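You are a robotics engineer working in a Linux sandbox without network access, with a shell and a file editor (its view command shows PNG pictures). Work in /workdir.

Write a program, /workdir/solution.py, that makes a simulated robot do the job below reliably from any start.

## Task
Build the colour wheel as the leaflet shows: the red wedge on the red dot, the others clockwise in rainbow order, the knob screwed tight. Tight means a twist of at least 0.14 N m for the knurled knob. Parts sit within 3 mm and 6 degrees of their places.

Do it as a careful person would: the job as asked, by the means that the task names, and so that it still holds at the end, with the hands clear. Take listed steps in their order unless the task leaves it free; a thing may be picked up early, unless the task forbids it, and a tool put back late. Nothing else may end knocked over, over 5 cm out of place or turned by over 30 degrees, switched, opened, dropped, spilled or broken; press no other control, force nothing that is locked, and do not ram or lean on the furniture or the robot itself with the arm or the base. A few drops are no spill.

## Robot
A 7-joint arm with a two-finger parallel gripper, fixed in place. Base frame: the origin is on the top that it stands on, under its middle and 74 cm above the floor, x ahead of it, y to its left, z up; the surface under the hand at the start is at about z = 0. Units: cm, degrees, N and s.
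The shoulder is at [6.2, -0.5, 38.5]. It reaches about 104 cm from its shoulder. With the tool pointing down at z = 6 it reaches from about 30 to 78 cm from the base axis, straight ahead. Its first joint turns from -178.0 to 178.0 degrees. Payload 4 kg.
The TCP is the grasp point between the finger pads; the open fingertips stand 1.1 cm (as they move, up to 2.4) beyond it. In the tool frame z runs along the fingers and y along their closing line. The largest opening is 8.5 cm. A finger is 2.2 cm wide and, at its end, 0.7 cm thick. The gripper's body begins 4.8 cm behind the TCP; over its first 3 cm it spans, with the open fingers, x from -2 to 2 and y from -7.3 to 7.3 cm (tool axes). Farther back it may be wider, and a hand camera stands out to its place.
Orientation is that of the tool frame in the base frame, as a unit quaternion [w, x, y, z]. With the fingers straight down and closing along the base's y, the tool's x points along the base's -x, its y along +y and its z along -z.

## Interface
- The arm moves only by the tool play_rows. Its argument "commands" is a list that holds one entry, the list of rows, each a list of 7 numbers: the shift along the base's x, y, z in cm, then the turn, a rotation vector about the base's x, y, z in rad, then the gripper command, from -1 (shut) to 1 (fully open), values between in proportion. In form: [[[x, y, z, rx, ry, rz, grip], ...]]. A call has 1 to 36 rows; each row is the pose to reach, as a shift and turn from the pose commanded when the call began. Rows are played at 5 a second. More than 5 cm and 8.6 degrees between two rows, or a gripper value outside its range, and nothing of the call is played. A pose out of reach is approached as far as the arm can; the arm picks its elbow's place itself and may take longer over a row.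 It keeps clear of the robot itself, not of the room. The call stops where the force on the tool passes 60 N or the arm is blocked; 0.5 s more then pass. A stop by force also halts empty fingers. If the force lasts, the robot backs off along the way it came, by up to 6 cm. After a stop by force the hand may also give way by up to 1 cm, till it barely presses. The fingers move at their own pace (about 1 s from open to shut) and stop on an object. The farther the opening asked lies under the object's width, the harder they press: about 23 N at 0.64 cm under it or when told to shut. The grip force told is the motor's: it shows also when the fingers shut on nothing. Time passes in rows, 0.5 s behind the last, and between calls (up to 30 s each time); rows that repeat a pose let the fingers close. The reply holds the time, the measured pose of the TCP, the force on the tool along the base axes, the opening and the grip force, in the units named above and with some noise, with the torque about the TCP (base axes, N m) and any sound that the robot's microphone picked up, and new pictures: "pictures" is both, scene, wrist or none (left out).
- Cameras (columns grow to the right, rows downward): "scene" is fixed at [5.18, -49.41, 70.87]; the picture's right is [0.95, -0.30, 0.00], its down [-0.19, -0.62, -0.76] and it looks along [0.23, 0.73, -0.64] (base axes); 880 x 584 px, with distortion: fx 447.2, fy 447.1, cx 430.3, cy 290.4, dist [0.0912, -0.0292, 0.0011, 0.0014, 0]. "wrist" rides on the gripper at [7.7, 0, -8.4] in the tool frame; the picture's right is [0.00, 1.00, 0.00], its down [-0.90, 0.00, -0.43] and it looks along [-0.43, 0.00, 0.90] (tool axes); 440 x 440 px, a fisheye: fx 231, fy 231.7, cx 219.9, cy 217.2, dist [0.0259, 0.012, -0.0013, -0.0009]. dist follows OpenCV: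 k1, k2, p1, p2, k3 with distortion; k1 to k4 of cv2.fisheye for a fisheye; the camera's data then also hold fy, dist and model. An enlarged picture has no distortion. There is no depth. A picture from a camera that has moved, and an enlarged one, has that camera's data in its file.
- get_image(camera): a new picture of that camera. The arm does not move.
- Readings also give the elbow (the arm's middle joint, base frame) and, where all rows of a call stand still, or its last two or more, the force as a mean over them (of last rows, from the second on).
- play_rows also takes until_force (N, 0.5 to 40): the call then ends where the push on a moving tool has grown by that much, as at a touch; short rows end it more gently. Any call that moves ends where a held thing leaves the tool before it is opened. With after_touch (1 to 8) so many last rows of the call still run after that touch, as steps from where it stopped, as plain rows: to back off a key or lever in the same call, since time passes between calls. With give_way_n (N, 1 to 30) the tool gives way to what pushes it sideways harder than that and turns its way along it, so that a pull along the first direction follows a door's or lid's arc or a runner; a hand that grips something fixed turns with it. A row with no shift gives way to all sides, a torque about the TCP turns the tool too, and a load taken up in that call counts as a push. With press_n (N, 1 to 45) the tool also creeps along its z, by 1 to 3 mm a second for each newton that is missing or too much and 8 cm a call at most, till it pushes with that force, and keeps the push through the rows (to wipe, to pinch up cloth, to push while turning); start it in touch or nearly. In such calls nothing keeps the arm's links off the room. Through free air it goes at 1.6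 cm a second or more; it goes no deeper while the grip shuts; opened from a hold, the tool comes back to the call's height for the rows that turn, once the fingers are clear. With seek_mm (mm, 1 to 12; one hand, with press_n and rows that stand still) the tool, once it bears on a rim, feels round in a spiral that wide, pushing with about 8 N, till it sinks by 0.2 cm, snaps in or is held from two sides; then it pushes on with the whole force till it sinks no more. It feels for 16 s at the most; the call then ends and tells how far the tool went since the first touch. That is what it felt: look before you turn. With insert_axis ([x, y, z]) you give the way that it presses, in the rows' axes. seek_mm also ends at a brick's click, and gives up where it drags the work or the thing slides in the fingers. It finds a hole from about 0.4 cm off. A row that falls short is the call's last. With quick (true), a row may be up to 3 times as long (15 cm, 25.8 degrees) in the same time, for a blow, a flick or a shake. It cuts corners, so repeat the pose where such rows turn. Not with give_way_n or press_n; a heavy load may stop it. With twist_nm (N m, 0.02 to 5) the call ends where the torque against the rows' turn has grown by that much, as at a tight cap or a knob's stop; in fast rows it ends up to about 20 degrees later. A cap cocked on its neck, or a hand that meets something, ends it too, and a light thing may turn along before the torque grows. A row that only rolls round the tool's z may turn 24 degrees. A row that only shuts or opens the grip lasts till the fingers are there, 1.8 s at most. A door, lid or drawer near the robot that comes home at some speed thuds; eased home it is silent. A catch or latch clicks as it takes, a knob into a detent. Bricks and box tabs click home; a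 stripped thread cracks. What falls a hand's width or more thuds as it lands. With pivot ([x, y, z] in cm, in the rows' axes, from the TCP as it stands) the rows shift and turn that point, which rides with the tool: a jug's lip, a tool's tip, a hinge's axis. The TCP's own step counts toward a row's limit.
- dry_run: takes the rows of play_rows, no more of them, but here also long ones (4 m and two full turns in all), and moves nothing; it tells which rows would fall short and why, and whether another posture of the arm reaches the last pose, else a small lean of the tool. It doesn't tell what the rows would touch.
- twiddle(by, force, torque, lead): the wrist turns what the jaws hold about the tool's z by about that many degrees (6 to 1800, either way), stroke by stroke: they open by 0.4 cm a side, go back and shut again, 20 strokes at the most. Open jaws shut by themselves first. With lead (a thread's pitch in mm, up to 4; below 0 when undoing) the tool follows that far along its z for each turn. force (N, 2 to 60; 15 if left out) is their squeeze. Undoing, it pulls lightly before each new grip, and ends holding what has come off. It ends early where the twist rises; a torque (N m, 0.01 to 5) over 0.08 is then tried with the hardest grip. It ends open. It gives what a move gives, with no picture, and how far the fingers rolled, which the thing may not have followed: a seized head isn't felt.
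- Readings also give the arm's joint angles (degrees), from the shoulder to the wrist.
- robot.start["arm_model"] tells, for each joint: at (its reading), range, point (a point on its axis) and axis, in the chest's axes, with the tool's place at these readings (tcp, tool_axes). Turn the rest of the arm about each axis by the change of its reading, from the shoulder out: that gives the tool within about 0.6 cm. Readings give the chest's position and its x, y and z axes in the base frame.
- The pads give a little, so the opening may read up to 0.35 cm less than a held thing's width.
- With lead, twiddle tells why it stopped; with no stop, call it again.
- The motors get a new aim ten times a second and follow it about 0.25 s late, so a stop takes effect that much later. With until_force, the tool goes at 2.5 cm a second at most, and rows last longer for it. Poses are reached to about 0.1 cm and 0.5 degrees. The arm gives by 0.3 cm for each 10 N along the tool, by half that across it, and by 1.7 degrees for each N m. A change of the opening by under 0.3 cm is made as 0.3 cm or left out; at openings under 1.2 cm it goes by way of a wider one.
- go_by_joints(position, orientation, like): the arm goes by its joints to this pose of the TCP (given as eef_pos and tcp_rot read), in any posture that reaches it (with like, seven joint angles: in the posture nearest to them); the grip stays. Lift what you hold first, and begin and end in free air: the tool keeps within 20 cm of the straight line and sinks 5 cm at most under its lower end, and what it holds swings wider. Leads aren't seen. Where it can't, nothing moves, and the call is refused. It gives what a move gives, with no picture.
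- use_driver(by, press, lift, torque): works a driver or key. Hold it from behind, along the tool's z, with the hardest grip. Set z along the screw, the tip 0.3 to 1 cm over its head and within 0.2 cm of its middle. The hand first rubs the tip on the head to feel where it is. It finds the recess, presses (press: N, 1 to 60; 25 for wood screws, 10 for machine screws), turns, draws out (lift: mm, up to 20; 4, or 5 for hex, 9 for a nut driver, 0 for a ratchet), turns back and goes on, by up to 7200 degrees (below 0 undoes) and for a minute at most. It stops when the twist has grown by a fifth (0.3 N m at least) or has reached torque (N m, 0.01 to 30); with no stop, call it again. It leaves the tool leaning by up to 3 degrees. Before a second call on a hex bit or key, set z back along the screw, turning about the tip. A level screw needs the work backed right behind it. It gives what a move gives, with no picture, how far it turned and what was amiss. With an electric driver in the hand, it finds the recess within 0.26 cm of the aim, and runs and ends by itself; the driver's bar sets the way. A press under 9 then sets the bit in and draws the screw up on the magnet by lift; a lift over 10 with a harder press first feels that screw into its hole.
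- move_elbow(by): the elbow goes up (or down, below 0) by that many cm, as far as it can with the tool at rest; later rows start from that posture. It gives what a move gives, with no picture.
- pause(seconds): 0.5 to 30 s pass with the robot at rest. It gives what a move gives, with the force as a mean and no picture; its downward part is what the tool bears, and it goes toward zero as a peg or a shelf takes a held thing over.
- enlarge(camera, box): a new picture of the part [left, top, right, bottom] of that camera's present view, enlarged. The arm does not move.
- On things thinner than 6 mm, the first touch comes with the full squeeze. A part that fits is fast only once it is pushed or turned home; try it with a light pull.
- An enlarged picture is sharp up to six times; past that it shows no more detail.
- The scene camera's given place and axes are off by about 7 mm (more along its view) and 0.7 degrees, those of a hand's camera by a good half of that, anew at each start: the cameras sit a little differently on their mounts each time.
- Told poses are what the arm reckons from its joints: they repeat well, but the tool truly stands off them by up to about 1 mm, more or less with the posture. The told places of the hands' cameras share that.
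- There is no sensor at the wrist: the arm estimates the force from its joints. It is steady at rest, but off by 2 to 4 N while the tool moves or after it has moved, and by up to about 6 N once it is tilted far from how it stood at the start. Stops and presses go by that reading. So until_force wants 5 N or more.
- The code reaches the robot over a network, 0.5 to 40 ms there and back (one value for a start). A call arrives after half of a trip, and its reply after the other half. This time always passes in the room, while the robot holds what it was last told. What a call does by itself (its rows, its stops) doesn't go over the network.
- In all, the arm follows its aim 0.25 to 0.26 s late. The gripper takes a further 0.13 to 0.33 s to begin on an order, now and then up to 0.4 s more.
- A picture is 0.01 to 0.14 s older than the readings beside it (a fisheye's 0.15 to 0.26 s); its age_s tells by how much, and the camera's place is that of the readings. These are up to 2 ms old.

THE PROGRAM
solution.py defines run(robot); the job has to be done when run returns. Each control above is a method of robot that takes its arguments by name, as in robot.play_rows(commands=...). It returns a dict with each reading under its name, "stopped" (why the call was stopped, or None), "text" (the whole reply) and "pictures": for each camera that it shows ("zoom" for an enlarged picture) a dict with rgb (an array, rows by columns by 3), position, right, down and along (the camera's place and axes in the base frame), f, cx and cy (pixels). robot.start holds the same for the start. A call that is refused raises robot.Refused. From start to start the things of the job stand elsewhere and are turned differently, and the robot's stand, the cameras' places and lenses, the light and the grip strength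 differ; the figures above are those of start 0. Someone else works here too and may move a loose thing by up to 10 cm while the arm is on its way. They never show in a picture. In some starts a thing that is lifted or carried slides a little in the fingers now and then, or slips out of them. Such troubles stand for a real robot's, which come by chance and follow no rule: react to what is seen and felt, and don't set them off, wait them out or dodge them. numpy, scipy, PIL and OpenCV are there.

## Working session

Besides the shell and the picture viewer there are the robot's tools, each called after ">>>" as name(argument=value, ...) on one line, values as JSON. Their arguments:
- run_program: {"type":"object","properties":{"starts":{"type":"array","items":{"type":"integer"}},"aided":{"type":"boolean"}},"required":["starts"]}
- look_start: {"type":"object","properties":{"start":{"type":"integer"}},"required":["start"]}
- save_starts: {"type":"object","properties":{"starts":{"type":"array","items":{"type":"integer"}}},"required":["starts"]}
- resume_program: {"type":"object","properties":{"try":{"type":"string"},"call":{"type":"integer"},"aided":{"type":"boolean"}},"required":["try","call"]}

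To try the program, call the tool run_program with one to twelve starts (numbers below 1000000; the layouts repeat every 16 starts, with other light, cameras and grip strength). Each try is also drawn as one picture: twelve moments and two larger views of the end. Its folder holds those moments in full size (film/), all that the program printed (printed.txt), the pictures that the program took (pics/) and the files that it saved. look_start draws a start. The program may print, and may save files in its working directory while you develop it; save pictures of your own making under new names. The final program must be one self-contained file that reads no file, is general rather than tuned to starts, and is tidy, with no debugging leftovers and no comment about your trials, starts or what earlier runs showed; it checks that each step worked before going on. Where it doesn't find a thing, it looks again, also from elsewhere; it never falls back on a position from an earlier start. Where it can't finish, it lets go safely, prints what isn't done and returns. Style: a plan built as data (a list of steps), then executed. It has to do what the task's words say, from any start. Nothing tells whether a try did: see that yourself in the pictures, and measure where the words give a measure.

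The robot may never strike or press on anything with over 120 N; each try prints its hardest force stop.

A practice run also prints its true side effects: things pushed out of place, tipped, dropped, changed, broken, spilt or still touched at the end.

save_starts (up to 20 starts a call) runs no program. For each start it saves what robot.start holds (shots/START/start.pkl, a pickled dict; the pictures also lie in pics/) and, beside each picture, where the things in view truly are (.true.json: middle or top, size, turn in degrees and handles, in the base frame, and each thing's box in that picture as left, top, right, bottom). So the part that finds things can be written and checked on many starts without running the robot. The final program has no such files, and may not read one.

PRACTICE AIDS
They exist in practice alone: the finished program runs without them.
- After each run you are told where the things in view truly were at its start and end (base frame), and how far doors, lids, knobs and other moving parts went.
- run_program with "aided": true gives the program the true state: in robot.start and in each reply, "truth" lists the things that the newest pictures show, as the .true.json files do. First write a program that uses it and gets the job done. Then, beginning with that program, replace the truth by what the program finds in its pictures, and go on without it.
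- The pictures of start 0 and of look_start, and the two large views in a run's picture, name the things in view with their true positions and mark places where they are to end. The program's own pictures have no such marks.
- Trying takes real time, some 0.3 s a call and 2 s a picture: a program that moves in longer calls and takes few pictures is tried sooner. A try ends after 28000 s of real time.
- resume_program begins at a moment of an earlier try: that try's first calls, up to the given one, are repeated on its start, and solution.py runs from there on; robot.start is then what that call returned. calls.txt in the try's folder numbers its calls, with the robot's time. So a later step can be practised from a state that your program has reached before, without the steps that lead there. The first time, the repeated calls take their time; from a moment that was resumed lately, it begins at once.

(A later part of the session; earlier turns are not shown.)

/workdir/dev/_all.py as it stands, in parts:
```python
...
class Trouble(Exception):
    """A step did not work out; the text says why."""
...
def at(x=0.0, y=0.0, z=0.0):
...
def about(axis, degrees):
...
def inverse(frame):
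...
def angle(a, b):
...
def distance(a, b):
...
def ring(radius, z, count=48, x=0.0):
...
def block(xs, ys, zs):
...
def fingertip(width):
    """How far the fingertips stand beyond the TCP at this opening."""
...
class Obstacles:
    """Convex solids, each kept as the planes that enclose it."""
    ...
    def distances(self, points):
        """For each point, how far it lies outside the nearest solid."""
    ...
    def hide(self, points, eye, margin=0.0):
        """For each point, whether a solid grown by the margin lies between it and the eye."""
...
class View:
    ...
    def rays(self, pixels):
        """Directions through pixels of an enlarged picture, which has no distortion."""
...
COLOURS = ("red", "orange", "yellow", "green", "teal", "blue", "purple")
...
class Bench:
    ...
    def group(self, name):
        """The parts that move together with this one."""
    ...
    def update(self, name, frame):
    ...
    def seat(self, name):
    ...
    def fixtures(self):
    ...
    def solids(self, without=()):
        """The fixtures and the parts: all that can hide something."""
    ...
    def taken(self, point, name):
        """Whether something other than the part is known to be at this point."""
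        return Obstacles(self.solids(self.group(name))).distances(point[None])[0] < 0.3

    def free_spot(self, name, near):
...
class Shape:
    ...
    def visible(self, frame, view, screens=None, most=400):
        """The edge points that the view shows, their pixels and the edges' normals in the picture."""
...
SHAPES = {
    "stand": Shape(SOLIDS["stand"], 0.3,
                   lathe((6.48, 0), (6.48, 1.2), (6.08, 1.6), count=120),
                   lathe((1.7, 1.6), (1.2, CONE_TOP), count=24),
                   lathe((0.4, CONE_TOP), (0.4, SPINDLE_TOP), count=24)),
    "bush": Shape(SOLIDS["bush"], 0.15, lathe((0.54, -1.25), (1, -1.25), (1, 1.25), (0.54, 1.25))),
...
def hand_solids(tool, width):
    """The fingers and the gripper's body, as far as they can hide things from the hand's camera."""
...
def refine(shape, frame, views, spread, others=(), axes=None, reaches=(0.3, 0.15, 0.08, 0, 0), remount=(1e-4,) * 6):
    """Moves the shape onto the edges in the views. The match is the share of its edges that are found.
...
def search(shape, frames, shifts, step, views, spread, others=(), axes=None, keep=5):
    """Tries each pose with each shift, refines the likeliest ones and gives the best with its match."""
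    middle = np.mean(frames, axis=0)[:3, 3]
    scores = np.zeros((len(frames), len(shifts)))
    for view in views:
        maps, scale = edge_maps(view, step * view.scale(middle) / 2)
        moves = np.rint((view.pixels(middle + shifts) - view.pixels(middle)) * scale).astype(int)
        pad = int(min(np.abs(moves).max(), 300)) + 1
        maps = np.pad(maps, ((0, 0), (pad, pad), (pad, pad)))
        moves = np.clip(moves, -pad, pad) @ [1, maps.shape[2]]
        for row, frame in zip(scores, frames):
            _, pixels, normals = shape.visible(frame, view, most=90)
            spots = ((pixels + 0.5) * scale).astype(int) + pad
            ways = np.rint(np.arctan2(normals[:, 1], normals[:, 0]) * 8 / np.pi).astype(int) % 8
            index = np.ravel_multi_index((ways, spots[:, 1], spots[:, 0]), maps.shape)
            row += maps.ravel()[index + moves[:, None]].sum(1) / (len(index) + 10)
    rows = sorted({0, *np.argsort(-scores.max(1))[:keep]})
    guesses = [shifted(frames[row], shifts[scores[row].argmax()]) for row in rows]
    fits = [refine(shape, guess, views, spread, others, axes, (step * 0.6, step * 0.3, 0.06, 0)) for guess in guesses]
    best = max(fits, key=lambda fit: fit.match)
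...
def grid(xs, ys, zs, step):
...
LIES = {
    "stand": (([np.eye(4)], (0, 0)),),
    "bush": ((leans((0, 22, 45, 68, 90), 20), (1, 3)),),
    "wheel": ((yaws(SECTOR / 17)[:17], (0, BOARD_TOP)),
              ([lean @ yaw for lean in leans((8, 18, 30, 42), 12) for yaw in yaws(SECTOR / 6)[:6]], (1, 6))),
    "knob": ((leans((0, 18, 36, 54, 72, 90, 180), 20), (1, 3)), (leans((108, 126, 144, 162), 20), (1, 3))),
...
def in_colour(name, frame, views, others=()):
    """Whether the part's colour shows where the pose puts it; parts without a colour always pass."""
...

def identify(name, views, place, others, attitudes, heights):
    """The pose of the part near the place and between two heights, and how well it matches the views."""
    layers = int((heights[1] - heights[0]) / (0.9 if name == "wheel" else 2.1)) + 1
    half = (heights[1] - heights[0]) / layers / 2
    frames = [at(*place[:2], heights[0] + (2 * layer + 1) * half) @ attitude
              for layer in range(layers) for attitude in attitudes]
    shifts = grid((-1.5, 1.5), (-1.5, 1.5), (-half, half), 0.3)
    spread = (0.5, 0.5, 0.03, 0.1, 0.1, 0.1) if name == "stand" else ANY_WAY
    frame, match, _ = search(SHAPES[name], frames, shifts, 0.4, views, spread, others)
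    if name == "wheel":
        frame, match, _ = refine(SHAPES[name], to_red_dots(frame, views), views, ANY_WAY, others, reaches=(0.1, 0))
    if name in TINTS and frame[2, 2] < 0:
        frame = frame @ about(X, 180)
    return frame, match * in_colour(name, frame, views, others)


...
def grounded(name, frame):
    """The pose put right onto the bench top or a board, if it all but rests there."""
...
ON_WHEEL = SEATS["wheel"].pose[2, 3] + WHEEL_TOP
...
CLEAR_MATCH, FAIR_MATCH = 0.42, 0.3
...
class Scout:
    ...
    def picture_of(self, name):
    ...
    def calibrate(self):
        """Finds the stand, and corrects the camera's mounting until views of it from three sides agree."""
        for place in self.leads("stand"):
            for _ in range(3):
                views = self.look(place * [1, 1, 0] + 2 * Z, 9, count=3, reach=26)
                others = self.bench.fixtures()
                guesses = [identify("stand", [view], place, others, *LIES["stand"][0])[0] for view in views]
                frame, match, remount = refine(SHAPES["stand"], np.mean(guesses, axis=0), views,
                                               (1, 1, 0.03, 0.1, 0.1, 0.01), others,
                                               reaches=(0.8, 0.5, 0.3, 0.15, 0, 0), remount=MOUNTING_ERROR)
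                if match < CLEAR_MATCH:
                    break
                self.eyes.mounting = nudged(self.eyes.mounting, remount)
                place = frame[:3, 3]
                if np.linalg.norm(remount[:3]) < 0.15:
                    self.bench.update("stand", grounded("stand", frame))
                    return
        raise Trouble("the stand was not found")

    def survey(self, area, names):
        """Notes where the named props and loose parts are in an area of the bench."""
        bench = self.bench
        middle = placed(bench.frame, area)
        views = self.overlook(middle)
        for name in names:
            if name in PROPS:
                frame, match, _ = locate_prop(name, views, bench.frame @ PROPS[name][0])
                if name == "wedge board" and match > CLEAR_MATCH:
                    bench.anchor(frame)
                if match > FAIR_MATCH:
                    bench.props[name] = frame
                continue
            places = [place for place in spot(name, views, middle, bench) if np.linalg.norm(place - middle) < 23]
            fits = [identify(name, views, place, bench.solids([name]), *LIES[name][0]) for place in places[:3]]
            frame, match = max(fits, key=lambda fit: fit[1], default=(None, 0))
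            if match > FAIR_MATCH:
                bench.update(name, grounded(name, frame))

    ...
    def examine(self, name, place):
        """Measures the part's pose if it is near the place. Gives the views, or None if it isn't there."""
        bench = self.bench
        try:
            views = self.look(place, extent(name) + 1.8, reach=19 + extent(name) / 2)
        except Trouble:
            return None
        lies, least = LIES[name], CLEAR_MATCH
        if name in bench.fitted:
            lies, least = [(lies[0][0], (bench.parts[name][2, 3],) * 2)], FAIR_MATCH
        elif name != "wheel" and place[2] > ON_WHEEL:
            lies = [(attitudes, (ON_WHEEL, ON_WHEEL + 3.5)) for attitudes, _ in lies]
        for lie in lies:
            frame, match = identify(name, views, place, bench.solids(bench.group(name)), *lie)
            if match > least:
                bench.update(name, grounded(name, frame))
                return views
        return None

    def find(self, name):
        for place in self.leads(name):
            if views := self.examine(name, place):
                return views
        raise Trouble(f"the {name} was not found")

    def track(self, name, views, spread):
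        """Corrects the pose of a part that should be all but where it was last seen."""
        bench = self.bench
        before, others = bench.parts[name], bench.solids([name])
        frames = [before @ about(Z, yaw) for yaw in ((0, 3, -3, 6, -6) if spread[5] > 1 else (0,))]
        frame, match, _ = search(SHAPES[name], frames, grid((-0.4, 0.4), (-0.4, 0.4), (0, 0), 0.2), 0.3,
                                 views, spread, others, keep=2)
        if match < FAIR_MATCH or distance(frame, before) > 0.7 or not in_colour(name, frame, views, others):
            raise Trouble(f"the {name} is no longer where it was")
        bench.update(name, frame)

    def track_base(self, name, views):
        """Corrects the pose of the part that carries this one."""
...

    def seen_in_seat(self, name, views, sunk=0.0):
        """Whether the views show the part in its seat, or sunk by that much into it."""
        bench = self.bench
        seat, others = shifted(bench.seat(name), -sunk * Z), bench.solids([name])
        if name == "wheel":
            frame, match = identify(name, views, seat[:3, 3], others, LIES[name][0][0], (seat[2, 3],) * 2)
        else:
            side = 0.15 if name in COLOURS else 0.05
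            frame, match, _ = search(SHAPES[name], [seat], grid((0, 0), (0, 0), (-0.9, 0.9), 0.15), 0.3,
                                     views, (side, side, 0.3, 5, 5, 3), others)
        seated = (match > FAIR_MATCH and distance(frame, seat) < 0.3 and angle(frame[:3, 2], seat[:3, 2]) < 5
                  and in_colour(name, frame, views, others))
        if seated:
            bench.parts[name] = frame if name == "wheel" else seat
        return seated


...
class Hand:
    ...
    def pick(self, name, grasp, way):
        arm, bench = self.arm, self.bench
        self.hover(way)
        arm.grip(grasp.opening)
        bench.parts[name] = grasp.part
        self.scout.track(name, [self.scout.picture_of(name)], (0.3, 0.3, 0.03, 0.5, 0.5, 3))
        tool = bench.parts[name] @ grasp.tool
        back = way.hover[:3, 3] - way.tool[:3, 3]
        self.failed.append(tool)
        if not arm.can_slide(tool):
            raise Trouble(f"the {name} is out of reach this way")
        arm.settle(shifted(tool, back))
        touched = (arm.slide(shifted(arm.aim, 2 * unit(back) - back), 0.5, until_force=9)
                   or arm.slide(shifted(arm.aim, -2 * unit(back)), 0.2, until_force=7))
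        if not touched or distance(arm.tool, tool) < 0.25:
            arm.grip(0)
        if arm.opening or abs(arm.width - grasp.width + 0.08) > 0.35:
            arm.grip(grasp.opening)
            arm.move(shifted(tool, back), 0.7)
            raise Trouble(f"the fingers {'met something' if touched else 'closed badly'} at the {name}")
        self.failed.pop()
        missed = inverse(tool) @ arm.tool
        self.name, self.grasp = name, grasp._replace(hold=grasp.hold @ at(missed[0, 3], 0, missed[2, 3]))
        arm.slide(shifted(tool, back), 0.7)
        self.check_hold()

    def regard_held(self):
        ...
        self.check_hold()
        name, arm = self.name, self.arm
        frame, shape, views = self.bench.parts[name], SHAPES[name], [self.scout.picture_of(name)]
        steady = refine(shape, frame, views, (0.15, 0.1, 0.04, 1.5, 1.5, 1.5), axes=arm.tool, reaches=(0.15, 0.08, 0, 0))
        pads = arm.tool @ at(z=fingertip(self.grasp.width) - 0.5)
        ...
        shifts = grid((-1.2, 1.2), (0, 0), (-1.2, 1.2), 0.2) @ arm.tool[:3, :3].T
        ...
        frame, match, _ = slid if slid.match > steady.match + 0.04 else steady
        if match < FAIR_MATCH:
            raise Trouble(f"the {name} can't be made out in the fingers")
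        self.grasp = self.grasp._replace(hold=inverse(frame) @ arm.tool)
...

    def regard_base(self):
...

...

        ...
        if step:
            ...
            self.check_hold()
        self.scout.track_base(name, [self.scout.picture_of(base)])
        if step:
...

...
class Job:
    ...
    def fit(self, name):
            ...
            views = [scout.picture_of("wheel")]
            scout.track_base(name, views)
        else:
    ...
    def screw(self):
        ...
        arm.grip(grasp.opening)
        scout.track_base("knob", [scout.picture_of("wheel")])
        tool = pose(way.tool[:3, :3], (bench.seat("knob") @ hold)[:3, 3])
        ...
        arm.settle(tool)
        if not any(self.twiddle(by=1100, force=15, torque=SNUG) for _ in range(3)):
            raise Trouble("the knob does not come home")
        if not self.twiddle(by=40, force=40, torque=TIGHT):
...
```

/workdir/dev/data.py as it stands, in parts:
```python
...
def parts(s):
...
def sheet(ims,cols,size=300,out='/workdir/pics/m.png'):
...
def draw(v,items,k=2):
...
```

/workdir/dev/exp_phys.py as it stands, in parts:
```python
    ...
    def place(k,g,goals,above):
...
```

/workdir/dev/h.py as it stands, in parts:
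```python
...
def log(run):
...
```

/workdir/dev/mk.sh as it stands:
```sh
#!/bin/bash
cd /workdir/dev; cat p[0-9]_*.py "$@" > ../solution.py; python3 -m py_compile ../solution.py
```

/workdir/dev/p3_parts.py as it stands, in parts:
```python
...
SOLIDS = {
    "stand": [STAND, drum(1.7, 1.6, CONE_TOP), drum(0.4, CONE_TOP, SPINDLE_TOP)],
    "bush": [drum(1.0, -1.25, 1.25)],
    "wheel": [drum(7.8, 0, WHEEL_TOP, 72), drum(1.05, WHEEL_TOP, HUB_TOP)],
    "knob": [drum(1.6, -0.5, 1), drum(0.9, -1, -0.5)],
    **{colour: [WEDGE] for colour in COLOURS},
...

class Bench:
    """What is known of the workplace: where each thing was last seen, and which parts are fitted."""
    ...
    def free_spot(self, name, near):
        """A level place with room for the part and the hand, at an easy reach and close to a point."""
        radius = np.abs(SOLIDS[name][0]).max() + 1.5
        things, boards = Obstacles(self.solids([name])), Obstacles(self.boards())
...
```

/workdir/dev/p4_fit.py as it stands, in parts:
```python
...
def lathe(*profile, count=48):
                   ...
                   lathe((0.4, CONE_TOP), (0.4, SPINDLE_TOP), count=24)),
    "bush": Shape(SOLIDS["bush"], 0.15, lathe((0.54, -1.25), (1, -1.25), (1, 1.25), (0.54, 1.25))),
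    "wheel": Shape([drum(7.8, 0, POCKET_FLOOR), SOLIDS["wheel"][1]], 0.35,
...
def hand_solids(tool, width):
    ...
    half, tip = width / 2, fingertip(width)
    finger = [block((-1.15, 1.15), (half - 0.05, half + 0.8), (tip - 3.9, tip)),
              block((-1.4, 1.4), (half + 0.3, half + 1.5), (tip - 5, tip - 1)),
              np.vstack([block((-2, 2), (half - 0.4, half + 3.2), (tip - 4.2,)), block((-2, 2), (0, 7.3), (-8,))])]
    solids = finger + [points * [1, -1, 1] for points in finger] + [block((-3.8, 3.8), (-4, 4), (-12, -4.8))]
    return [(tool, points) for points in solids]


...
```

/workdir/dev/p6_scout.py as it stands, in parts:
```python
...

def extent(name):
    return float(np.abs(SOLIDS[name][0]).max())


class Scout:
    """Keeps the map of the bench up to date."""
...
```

View /workdir/pics/m.png

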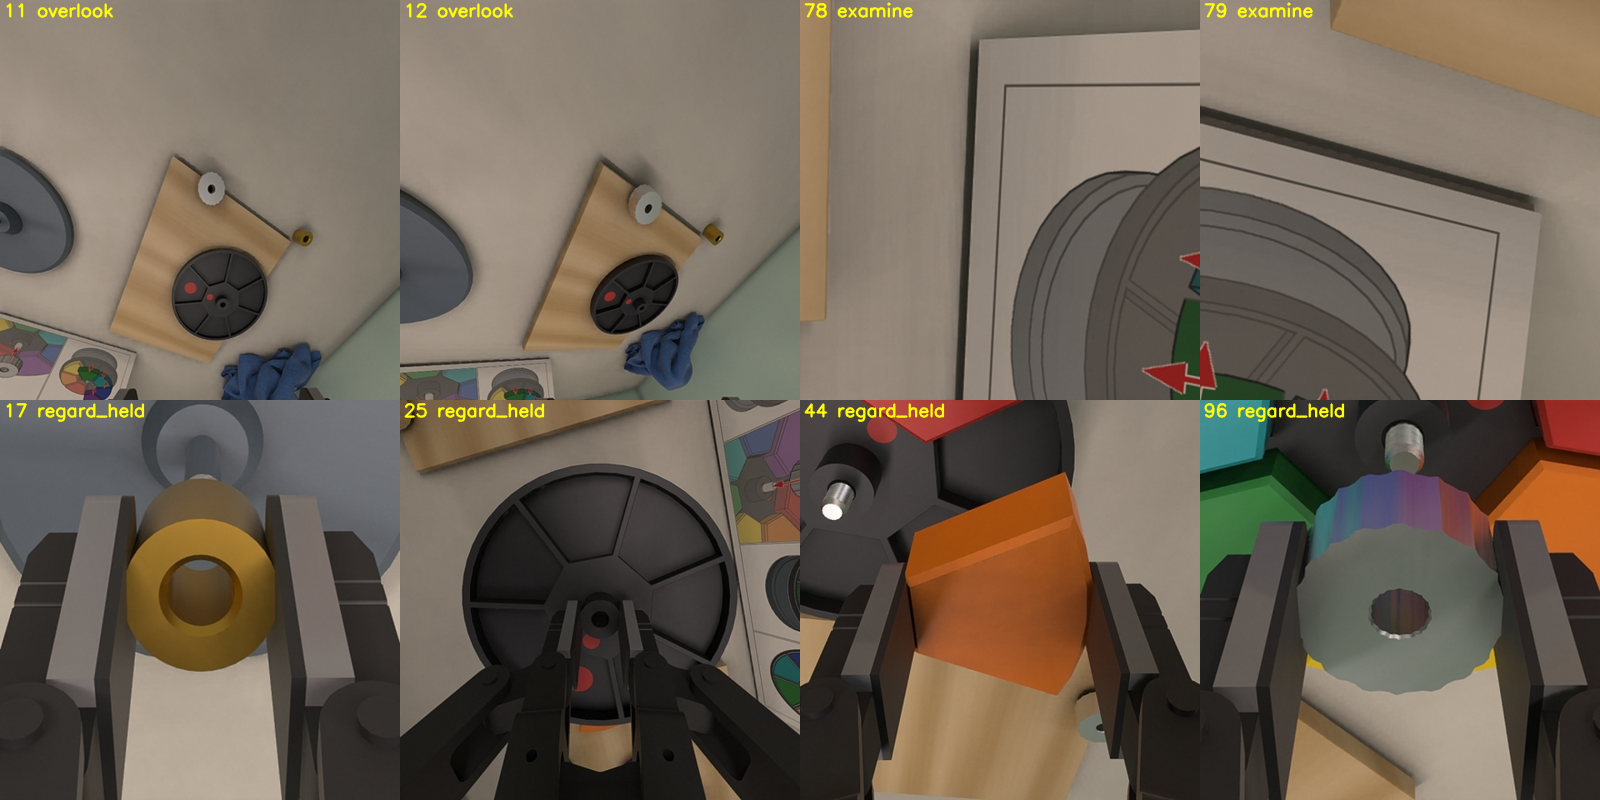

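```bash
cd /workdir/dev; python3 - <<'E'
def sub(f,*pairs):
    s=open(f).read()
    for a,b in zip(pairs[::2],pairs[1::2]):
        assert s.count(a)==1,(f,a,s.count(a)); s=s.replace(a,b)
    open(f,'w').write(s)
open('ed.py','w').write('''def sub(f,*pairs):
    s=open(f).read()
    for a,b in zip(pairs[::2],pairs[1::2]):
        assert s.count(a)==1,(f,a,s.count(a)); s=s.replace(a,b)
    open(f,'w').write(s)
def cut(f,a,b,new):
    s=open(f).read(); i=s.index(a); j=s.index(b,i) if b else len(s); open(f,'w').write(s[:i]+new+s[j:])
''')
from ed import *
sub('p3_parts.py','''        return Obstacles(self.solids(self.group(name))).distances(point[None])[0] < 0.3
''','''        return (Obstacles(self.solids(self.group(name))).distances(point[None])[0] < 0.05
                or Obstacles(self.fixtures()).distances(point[None])[0] < 0.7)
''')
sub('p4_fit.py','''        moves = np.clip(moves, -pad, pad) @ [1, maps.shape[2]]
''','''        moves = np.clip(moves, -pad, pad) @ [1, maps.shape[2]]
        fingers = Obstacles(hand_solids(view.tool, view.width))
''','shape.visible(frame, view, most=90)','shape.visible(frame, view, fingers, most=110)')
sub('p5_spot.py','''def identify(name, views, place, others, attitudes, heights):
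    """The pose of the part near the place and between two heights, and how well it matches the views."""
''','''def identify(name, views, place, bench, attitudes, heights):
    """The pose of the part near the place and between two heights, and how well it matches the views."""
    others = bench.solids(bench.group(name))
''','''    return frame, match * in_colour(name, frame, views, others)
''','''    is_likely = in_colour(name, frame, views, others) and (name == "wheel" or not bench.taken(frame[:3, 3], name))
    return frame, match * is_likely
''')
s=open('p5_spot.py').read()
s+='''

def between_fingers(name, view, frame):
    """The fit of a held part, which may have slid along the pads or turned between them since it was at the frame."""
    shape, tool = SHAPES[name], view.tool
    steady = refine(shape, frame, [view], (0.15, 0.1, 0.04, 1.5, 1.5, 1.5), axes=tool, reaches=(0.15, 0.08, 0, 0))
    pads = tool @ at(z=fingertip(view.width) - 0.5)
    frames = [pads @ at(*slide) @ about(Y, turn) @ inverse(pads) @ frame
              for turn in sorted(range(-45, 46, 5), key=abs) for slide in grid((-1.2, 1.2), (0, 0), (-1.2, 1.2), 0.4)]
    shifts = grid((-0.2, 0.2), (0, 0), (-0.2, 0.2), 0.1) @ tool[:3, :3].T
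    slid = search(shape, frames, shifts, 0.3, [view], (0.3, 0.1, 0.3, 3, 8, 3), axes=tool, keep=8)
    return slid if slid.match > steady.match + 0.04 else steady
'''
open('p5_spot.py','w').write(s)
cut('p7_hands.py','''        name, arm = self.name, self.arm
        frame, shape, views''','''        if match < FAIR_MATCH:
            raise Trouble(f"the {name} can't be made''','''        name, arm = self.name, self.arm
        frame, match, _ = between_fingers(name, self.scout.picture_of(name), self.bench.parts[name])
''')
sub('p6_scout.py','''                others = self.bench.fixtures()
                guesses = [identify("stand", [view], place, others, *LIES["stand"][0])[0] for view in views]
''','''                guesses = [identify("stand", [view], place, self.bench, *LIES["stand"][0])[0] for view in views]
''','(1, 1, 0.03, 0.1, 0.1, 0.01), others,','(1, 1, 0.03, 0.1, 0.1, 0.01), self.bench.fixtures(),',
'identify(name, views, place, bench.solids([name]), *LIES[name][0])','identify(name, views, place, bench, *LIES[name][0])',
'identify(name, views, seat[:3, 3], others, LIES','identify(name, views, seat[:3, 3], bench, LIES',
'''            side = 0.15 if name in COLOURS else 0.05
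''','''            side, tilt = (0.15, 5) if name in COLOURS else (0.05, 1)
''','(side, side, 0.3, 5, 5, 3)','(side, side, 0.3, tilt, tilt, 3)')
cut('p6_scout.py','''        lies, least = LIES[name], CLEAR_MATCH''','''    def find(''','''        if name in bench.fitted:
            return views if self.follow(name, views, place) else None
        for attitudes, heights in LIES[name]:
            if name != "wheel" and place[2] > ON_WHEEL:
                heights = ON_WHEEL, ON_WHEEL + 3.5
            frame, match = identify(name, views, place, bench, attitudes, heights)
            if match > CLEAR_MATCH:
                bench.update(name, grounded(name, frame))
                return views
        return None

    def follow(self, name, views, place):
        """Measures the stand or the wheel on it, with all that it carries. Gives whether the views show it."""
        bench = self.bench
        before = bench.parts[name]
        found, _ = identify(name, views, place, bench, LIES[name][0][0], (before[2, 3],) * 2)
        for guess in (before, found):
            bench.update(name, guess)
            try:
                self.track(name, views, CLEAR_MATCH)
                return True
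            except Trouble:
                bench.update(name, before)
        return False

''')
cut('p6_scout.py','    def track(self','    def seen_in_seat','''    def track(self, name, views, least=FAIR_MATCH):
        """Corrects the pose of a part that should be all but where it was last seen."""
        bench = self.bench
        before, others = bench.parts[name], bench.solids([name])
        tilt, turn = {"stand": (0.1, 0.01), "bush": (0.5, 0.01), "knob": (0.5, 0.01)}.get(name, (0.7, 3))
        spread = 0.3, 0.3, 0.1 if name in bench.fitted else 0.03, tilt, tilt, turn
        frames = [before @ about(Z, turn * steps) for steps in (0, 1, -1, 2, -2)]
        frame, match, _ = search(SHAPES[name], frames, grid((-0.4, 0.4), (-0.4, 0.4), (0, 0), 0.2), 0.3,
                                 views, spread, others, before, keep=2)
        if match < least or distance(frame, before) > 0.7 or not in_colour(name, frame, views, others):
            raise Trouble(f"the {name} is no longer where it was")
        bench.update(name, frame)

''')
sub('p7_hands.py','[self.scout.picture_of(name)], (0.3, 0.3, 0.03, 0.5, 0.5, 3))','[self.scout.picture_of(name)])',
'self.scout.track_base(name, [self.scout.picture_of(base)])','self.scout.track(base, [self.scout.picture_of(base)], CLEAR_MATCH)')
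sub('p8_plan.py','scout.track_base(name, views)','scout.track("wheel", views)','scout.track_base("knob", [scout.picture_of("wheel")])','scout.track("wheel", [scout.picture_of("wheel")])',
'for _ in range(3)):\n            raise Trouble("the knob does not come home")','for _ in range(5)):\n            raise Trouble("the knob does not come home")')
E
cat > t20.py <<'E'
from h import *
import _all
V=log(sys.argv[1]); rng=np.random.default_rng(1)
for v in V:
    if v.tag!='regard_held': continue
    n=max(v.bench.parts,key=lambda n:v.bench.parts[n][2,3]); f=v.bench.parts[n]; ref=between_fingers(n,v,f); out=[]; t=time.time()
    pads=v.tool@at(z=fingertip(v.width)-.5)
    for k in range(4):
        sl=rng.uniform(-.9,.9,3)*[1,0,1]*(k%2*.7+.3); g=pads@about(Y,rng.uniform(-35,35)*(k//2*.8+.2))@at(*sl)@inverse(pads)@f
        r=between_fingers(n,v,g); e=(r.frame[:3,3]-ref.frame[:3,3])@v.tool[:3,:3]
        out.append(f'm{r.match:.2f} {e} {angle(r.frame[:3,2],ref.frame[:3,2]):.1f}')
    print(v.no,n,f'{ref.match:.2f}',' | '.join(out),round((time.time()-t)/4,1))
E
python3 t20.py 016
```

```text
17 bush 0.76 m0.62 [-0.2   0.01 -0.25] 13.4 | m0.63 [-0.36  0.   -0.03] 13.8 | m0.53 [-0.08 -0.    0.13] 0.4 | m0.63 [-0.33  0.02 -0.07] 13.6 0.7
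25 wheel 0.75 m0.75 [ 0.  0. -0.] 0.0 | m0.75 [ 0.    0.   -0.01] 0.1 | m0.75 [-0. -0. -0.] 0.1 | m0.75 [ 0.  0. -0.] 0.0 1.1
31 red 0.67 m0.67 [-0. -0.  0.] 0.2 | m0.68 [ 0.01 -0.   -0.01] 0.1 | m0.68 [ 0.   -0.   -0.01] 0.1 | m0.68 [ 0.   -0.   -0.01] 0.1 0.7
44 orange 0.76 m0.76 [ 0.01  0.   -0.01] 0.1 | m0.76 [ 0.01  0.   -0.01] 0.1 | m0.76 [ 0.01  0.   -0.01] 0.1 | m0.76 [ 0.01  0.   -0.01] 0.1 0.7
50 yellow 0.68 m0.66 [ 0.03 -0.   -0.04] 0.2 | m0.68 [ 0.01 -0.   -0.01] 0.1 | m0.68 [ 0.01 -0.   -0.01] 0.1 | m0.68 [ 0.01 -0.   -0.01] 0.1 0.8
56 green 0.73 m0.73 [ 0.01  0.   -0.01] 0.1 | m0.73 [ 0.01  0.   -0.01] 0.1 | m0.73 [ 0.01  0.   -0.01] 0.1 | m0.73 [ 0.01  0.   -0.01] 0.1 0.8
62 teal 0.76 m0.76 [ 0.01  0.   -0.01] 0.1 | m0.76 [ 0.01  0.   -0.01] 0.1 | m0.76 [ 0.01  0.   -0.01] 0.1 | m0.76 [ 0.01  0.   -0.01] 0.1 0.8
68 blue 0.72 m0.70 [-0.02  0.    0.02] 0.2 | m0.72 [ 0.    0.   -0.01] 0.0 | m0.73 [ 0.    0.   -0.01] 0.0 | m0.73 [ 0.    0.   -0.01] 0.0 0.8
74 purple 0.75 m0.75 [ 0.    0.   -0.01] 0.1 | m0.75 [ 0.  0. -0.] 0.0 | m0.74 [-0.01 -0.    0.01] 0.1 | m0.75 [ 0.01  0.   -0.01] 0.1 0.9
96 knob 0.71 m0.69 [ 0.03 -0.   -0.03] 0.8 | m0.72 [ 0.01 -0.   -0.01] 0.1 | m0.71 [-0.01  0.    0.01] 0.1 | m0.73 [ 0.02 -0.   -0.03] 0.1 0.9
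```

```bash
cd /workdir/dev; cat > t21.py <<'E'
from h import *
V=log('016'); v=V[17]; f=v.bench.parts['bush']; pads=v.tool@at(z=fingertip(v.width)-.5); O=[]
O.append(draw(v,[(SHAPES['bush'],between_fingers('bush',v,f).frame)]))
for g in(pads@about(Y,5)@at(.3,0,.2)@inverse(pads)@f,pads@about(Y,-20)@at(.3,0,-.5)@inverse(pads)@f):
    r=between_fingers('bush',v,g); print(r.match); O.append(draw(v,[(SHAPES['bush'],r.frame)]))
sheet(O,3,600)
E
python3 t21.py
```

```text
0.6551766013037013
0.6693290060624264
```

View /workdir/pics/m.png

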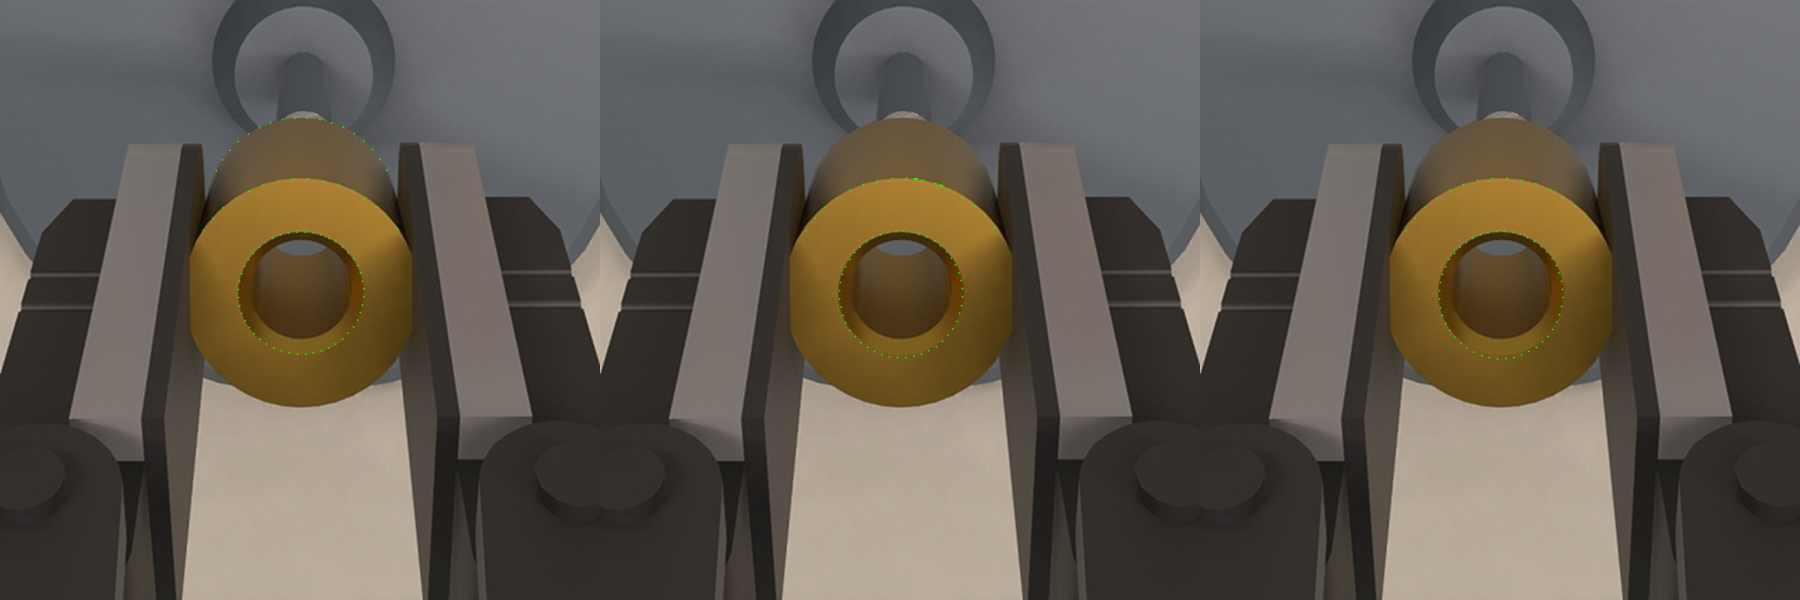

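```bash
cd /workdir/dev; python3 - <<'E'
from ed import *
cut('p4_fit.py','''    finger = [block((-1.15''','''    return [(tool, points) for points in solids]''','''    finger = [block((-1.15, 1.15), (half - 0.05, half + 0.8), (tip - 3.9, tip)),
              block((-1.4, 1.4), (half + 0.3, half + 1.5), (tip - 5, tip - 1)),
              np.vstack([block((-2, 2), (half - 0.1, half + 3.2), (tip - 4.2,)), block((-2, 2), (0.7, 7.3), (-6.5,))])]
    body = np.vstack([block((-2, 2), (-4, 4), (-4.8,)), block((-3.8, 3.8), (-4, 4), (-12, -7.5))])
    solids = finger + [points * [1, -1, 1] for points in finger] + [body]
''')
sub('p4_fit.py','lathe((0.54, -1.25), (1, -1.25), (1, 1.25), (0.54, 1.25))),','lathe((0.54, -1.25), (1, -1.25), (1, 1.25), (0.54, 1.25)),\n                  [ring(0.44, 1.19)]),')
E
cat > t22.py <<'E'
from h import *
V=log('016'); O=[]
for n in(17,25,96,44,0,11):
    v=V[n]; yy,xx=np.mgrid[0:440:2,0:440:2]
    if v.picture.get('model')=='fisheye':
        px=(np.dstack([xx,yy])-v.middle)/v.focal; th=np.linalg.norm(px,axis=2,keepdims=True)+1e-9; th2=th/(1+.026*th**2); d=np.dstack([px/th*np.sin(th2),np.cos(th2)])@v.camera[:3,:3].T
    else: d=v.rays(np.dstack([xx,yy]))
    m=Obstacles(hand_solids(v.tool,v.width)).hide((v.eye+30*d).reshape(-1,3),v.eye,.08).reshape(220,220).astype(np.uint8)
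    o=np.clip(v.rgb*1.6,0,255).astype(np.uint8); cv2.drawContours(o,cv2.findContours(cv2.resize(m,(440,440),interpolation=0),cv2.RETR_LIST,1)[0],-1,(0,255,0),1); O.append(o)
sheet(O,3,440)
E
python3 t22.py; python3 t20.py 016 | head -2
```

```text
17 bush 0.69 m0.56 [-0.13  0.02  0.04] 3.8 | m0.57 [-0.02  0.    0.03] 0.1 | m0.60 [-0.06 -0.    0.09] 0.4 | m0.60 [-0.07 -0.    0.01] 2.1 0.9
25 wheel 0.74 m0.74 [ 0.  0. -0.] 0.0 | m0.74 [ 0.  0. -0.] 0.0 | m0.74 [ 0.  0. -0.] 0.0 | m0.74 [ 0.  0. -0.] 0.0 1.2
```

View /workdir/pics/m.png

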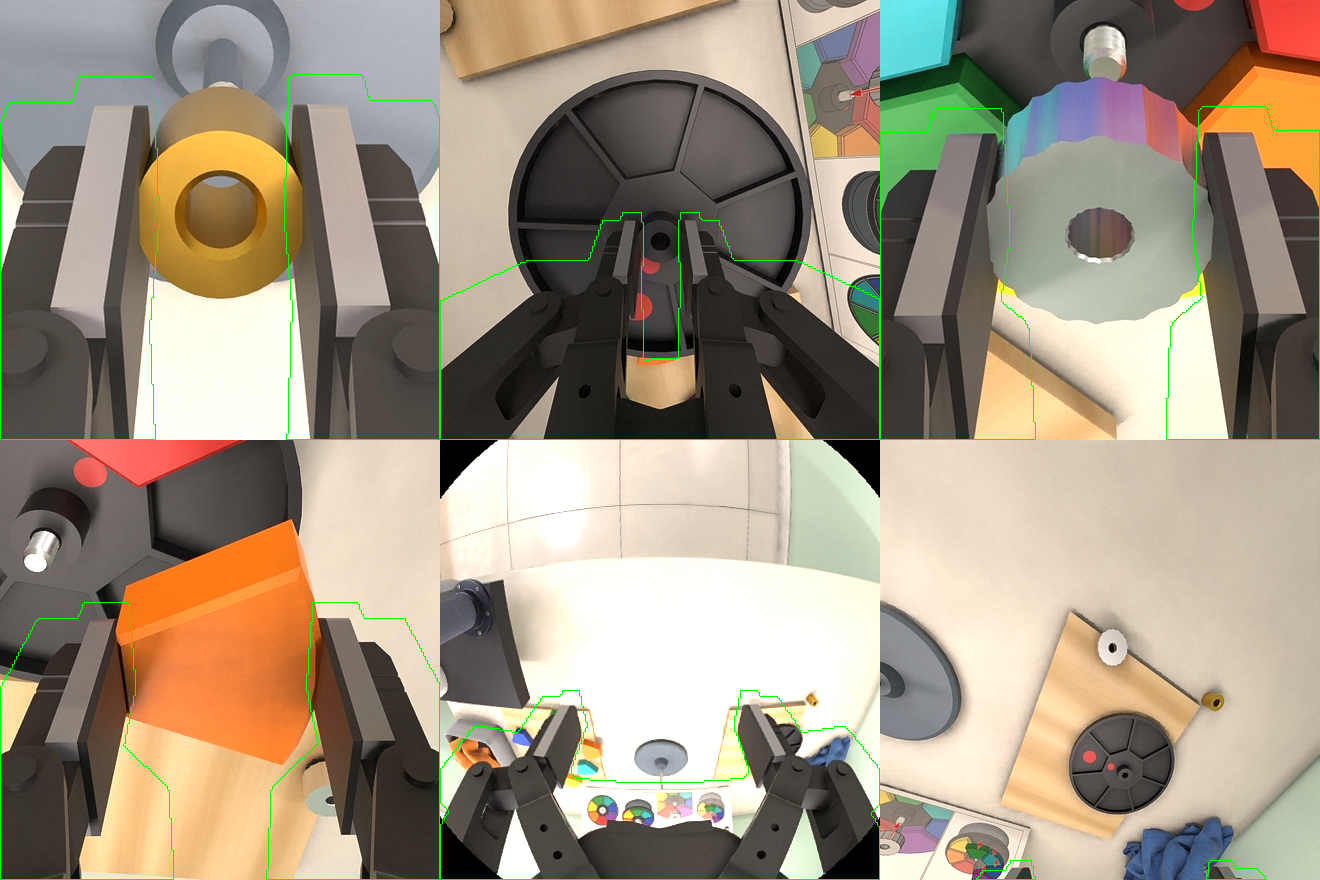

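```bash
cd /workdir/dev; python3 - <<'E'
from ed import *
sub('p4_fit.py','lathe((0.54, -1.25), (1, -1.25), (1, 1.25), (0.54, 1.25)),\n                  [ring(0.44, 1.19)]),','lathe((0.54, -1.25), (1, -1.25), (1, 1.25), (0.54, 1.25))),')
E
python3 t20.py 016 | sed -n '1p;$p'; ./mk.sh dbg.py
```

```text
17 bush 0.78 m0.62 [-0.08 -0.    0.04] 1.8 | m0.54 [-0.56  0.02  0.21] 14.5 | m0.57 [-0.53 -0.01  0.18] 14.4 | m0.55 [-0.54  0.04  0.19] 14.6 0.7
96 knob 0.73 m0.70 [ 0.02 -0.   -0.02] 0.8 | m0.73 [ 0.01  0.   -0.01] 0.1 | m0.74 [ 0.  0. -0.] 0.1 | m0.74 [ 0.02  0.   -0.03] 0.2 0.8
```

```bash
cd /workdir/dev; python3 - <<'E'
from ed import *
sub('p6_scout.py','''def extent(name):
    return float(np.abs(SOLIDS[name][0]).max())


''','')
sub('p3_parts.py','''class Bench:''','''def extent(name):
    return float(np.abs(SOLIDS[name][0]).max())


class Bench:''','np.abs(SOLIDS[name][0]).max() + 1.5','extent(name) + 1.5')
sub('p5_spot.py','slid = search(shape, frames, shifts, 0.3, [view]','slid = search(shape, frames, shifts, 0.1 + extent(name) / 40, [view]','(-0.2, 0.2), 0.1) @ tool','(-0.2, 0.2), 0.05) @ tool')
E
python3 t20.py 016; ./mk.sh dbg.py
```

```text
17 bush 0.78 m0.66 [-0.21 -0.01  0.2 ] 1.6 | m0.58 [-0.51  0.    0.15] 14.4 | m0.56 [-0.47  0.01  0.11] 14.0 | m0.59 [-0.51 -0.01  0.13] 14.6 0.7
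25 wheel 0.74 m0.74 [ 0.  0. -0.] 0.0 | m0.74 [ 0.  0. -0.] 0.0 | m0.74 [ 0.  0. -0.] 0.0 | m0.74 [ 0.  0. -0.] 0.0 1.0
31 red 0.66 m0.65 [ 0. -0.  0.] 0.2 | m0.66 [ 0.   -0.   -0.01] 0.1 | m0.66 [ 0.   -0.   -0.01] 0.1 | m0.66 [ 0.   -0.   -0.01] 0.1 0.7
44 orange 0.74 m0.74 [ 0.01  0.   -0.01] 0.1 | m0.74 [ 0.01  0.   -0.01] 0.1 | m0.74 [ 0.01  0.   -0.01] 0.1 | m0.74 [ 0.01  0.   -0.01] 0.1 0.7
50 yellow 0.68 m0.66 [ 0.03 -0.   -0.04] 0.2 | m0.68 [ 0.01 -0.   -0.01] 0.0 | m0.68 [ 0.01 -0.   -0.01] 0.1 | m0.68 [ 0.01 -0.   -0.01] 0.0 0.8
56 green 0.72 m0.72 [ 0.01 -0.   -0.01] 0.1 | m0.72 [ 0.01 -0.   -0.02] 0.1 | m0.72 [ 0.01 -0.   -0.01] 0.1 | m0.72 [ 0.01 -0.   -0.01] 0.1 0.9
62 teal 0.75 m0.75 [ 0.01 -0.   -0.01] 0.1 | m0.75 [ 0.01 -0.   -0.01] 0.1 | m0.75 [ 0.01  0.   -0.01] 0.1 | m0.75 [ 0.01  0.   -0.01] 0.1 0.8
68 blue 0.72 m0.70 [-0.02 -0.    0.02] 0.2 | m0.73 [ 0.01  0.   -0.01] 0.1 | m0.73 [ 0.    0.   -0.01] 0.0 | m0.73 [ 0.01  0.   -0.01] 0.0 0.9
74 purple 0.74 m0.74 [ 0. -0. -0.] 0.0 | m0.74 [ 0.    0.   -0.01] 0.1 | m0.73 [-0.01 -0.    0.01] 0.1 | m0.74 [ 0.  0. -0.] 0.1 0.9
96 knob 0.73 m0.75 [ 0.  0. -0.] 0.1 | m0.73 [ 0.01 -0.   -0.01] 0.1 | m0.72 [-0.01 -0.    0.01] 0.1 | m0.73 [ 0. -0. -0.] 0.1 1.0
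```

```bash
cd /workdir/dev; python3 - <<'E'
from ed import *
cut('p5_spot.py','''    frames = [pads @ at(*slide)''','''    return slid if''','''    slides = grid((-1.2, 1.2), (0, 0), (-1.2, 1.2), 0.4)
    shifts = grid((-0.2, 0.2), (0, 0), (-0.2, 0.2), 0.1) @ tool[:3, :3].T
    fits = [search(shape, [pads @ at(*slide) @ about(Y, turn) @ inverse(pads) @ frame for slide in slides], shifts,
                   0.12 + extent(name) / 40, [view], (0.3, 0.1, 0.3, 3, 8, 3), axes=tool, keep=2)
            for turn in range(-48, 49, 6)]
    slid = max(fits, key=lambda fit: fit.match)
''')
E
python3 t20.py 016; ./mk.sh dbg.py
```

```text
17 bush 0.78 m0.79 [ 0.02  0.   -0.03] 0.1 | m0.80 [ 0.02  0.   -0.03] 0.1 | m0.79 [ 0.02  0.   -0.03] 0.1 | m0.80 [ 0.02 -0.   -0.03] 0.1 2.0
25 wheel 0.74 m0.75 [-0. -0. -0.] 0.0 | m0.75 [-0. -0. -0.] 0.0 | m0.75 [-0. -0. -0.] 0.0 | m0.75 [-0. -0. -0.] 0.0 4.5
31 red 0.66 m0.65 [ 0. -0.  0.] 0.2 | m0.66 [ 0.   -0.   -0.01] 0.1 | m0.66 [ 0.   -0.   -0.01] 0.1 | m0.66 [ 0. -0. -0.] 0.2 2.9
44 orange 0.74 m0.74 [ 0.01  0.   -0.01] 0.1 | m0.74 [ 0.01  0.   -0.01] 0.1 | m0.74 [ 0.01  0.   -0.01] 0.1 | m0.74 [ 0.01  0.   -0.01] 0.1 3.2
50 yellow 0.68 m0.66 [ 0.03 -0.   -0.04] 0.2 | m0.68 [ 0.01 -0.   -0.01] 0.1 | m0.68 [ 0.01 -0.   -0.01] 0.1 | m0.68 [ 0.01 -0.   -0.01] 0.1 2.5
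56 green 0.72 m0.73 [ 0.    0.   -0.01] 0.0 | m0.73 [ 0. -0. -0.] 0.0 | m0.73 [ 0.01  0.   -0.01] 0.0 | m0.73 [ 0.01  0.   -0.01] 0.1 2.9
62 teal 0.75 m0.75 [ 0.01 -0.   -0.01] 0.1 | m0.75 [ 0.01 -0.   -0.01] 0.0 | m0.75 [ 0.01  0.   -0.01] 0.1 | m0.75 [ 0.01 -0.   -0.01] 0.1 3.1
68 blue 0.72 m0.70 [-0.02 -0.    0.02] 0.2 | m0.73 [ 0.    0.   -0.01] 0.1 | m0.73 [ 0.    0.   -0.01] 0.0 | m0.73 [ 0.01  0.   -0.01] 0.1 3.3
74 purple 0.74 m0.74 [ 0.    0.   -0.01] 0.0 | m0.74 [ 0.   -0.   -0.01] 0.1 | m0.73 [-0.01 -0.    0.01] 0.1 | m0.74 [ 0.    0.   -0.01] 0.1 3.9
96 knob 0.74 m0.75 [ 0.  0. -0.] 0.0 | m0.74 [-0. -0.  0.] 0.1 | m0.75 [ 0.  0. -0.] 0.0 | m0.75 [ 0. -0. -0.] 0.0 4.4
```

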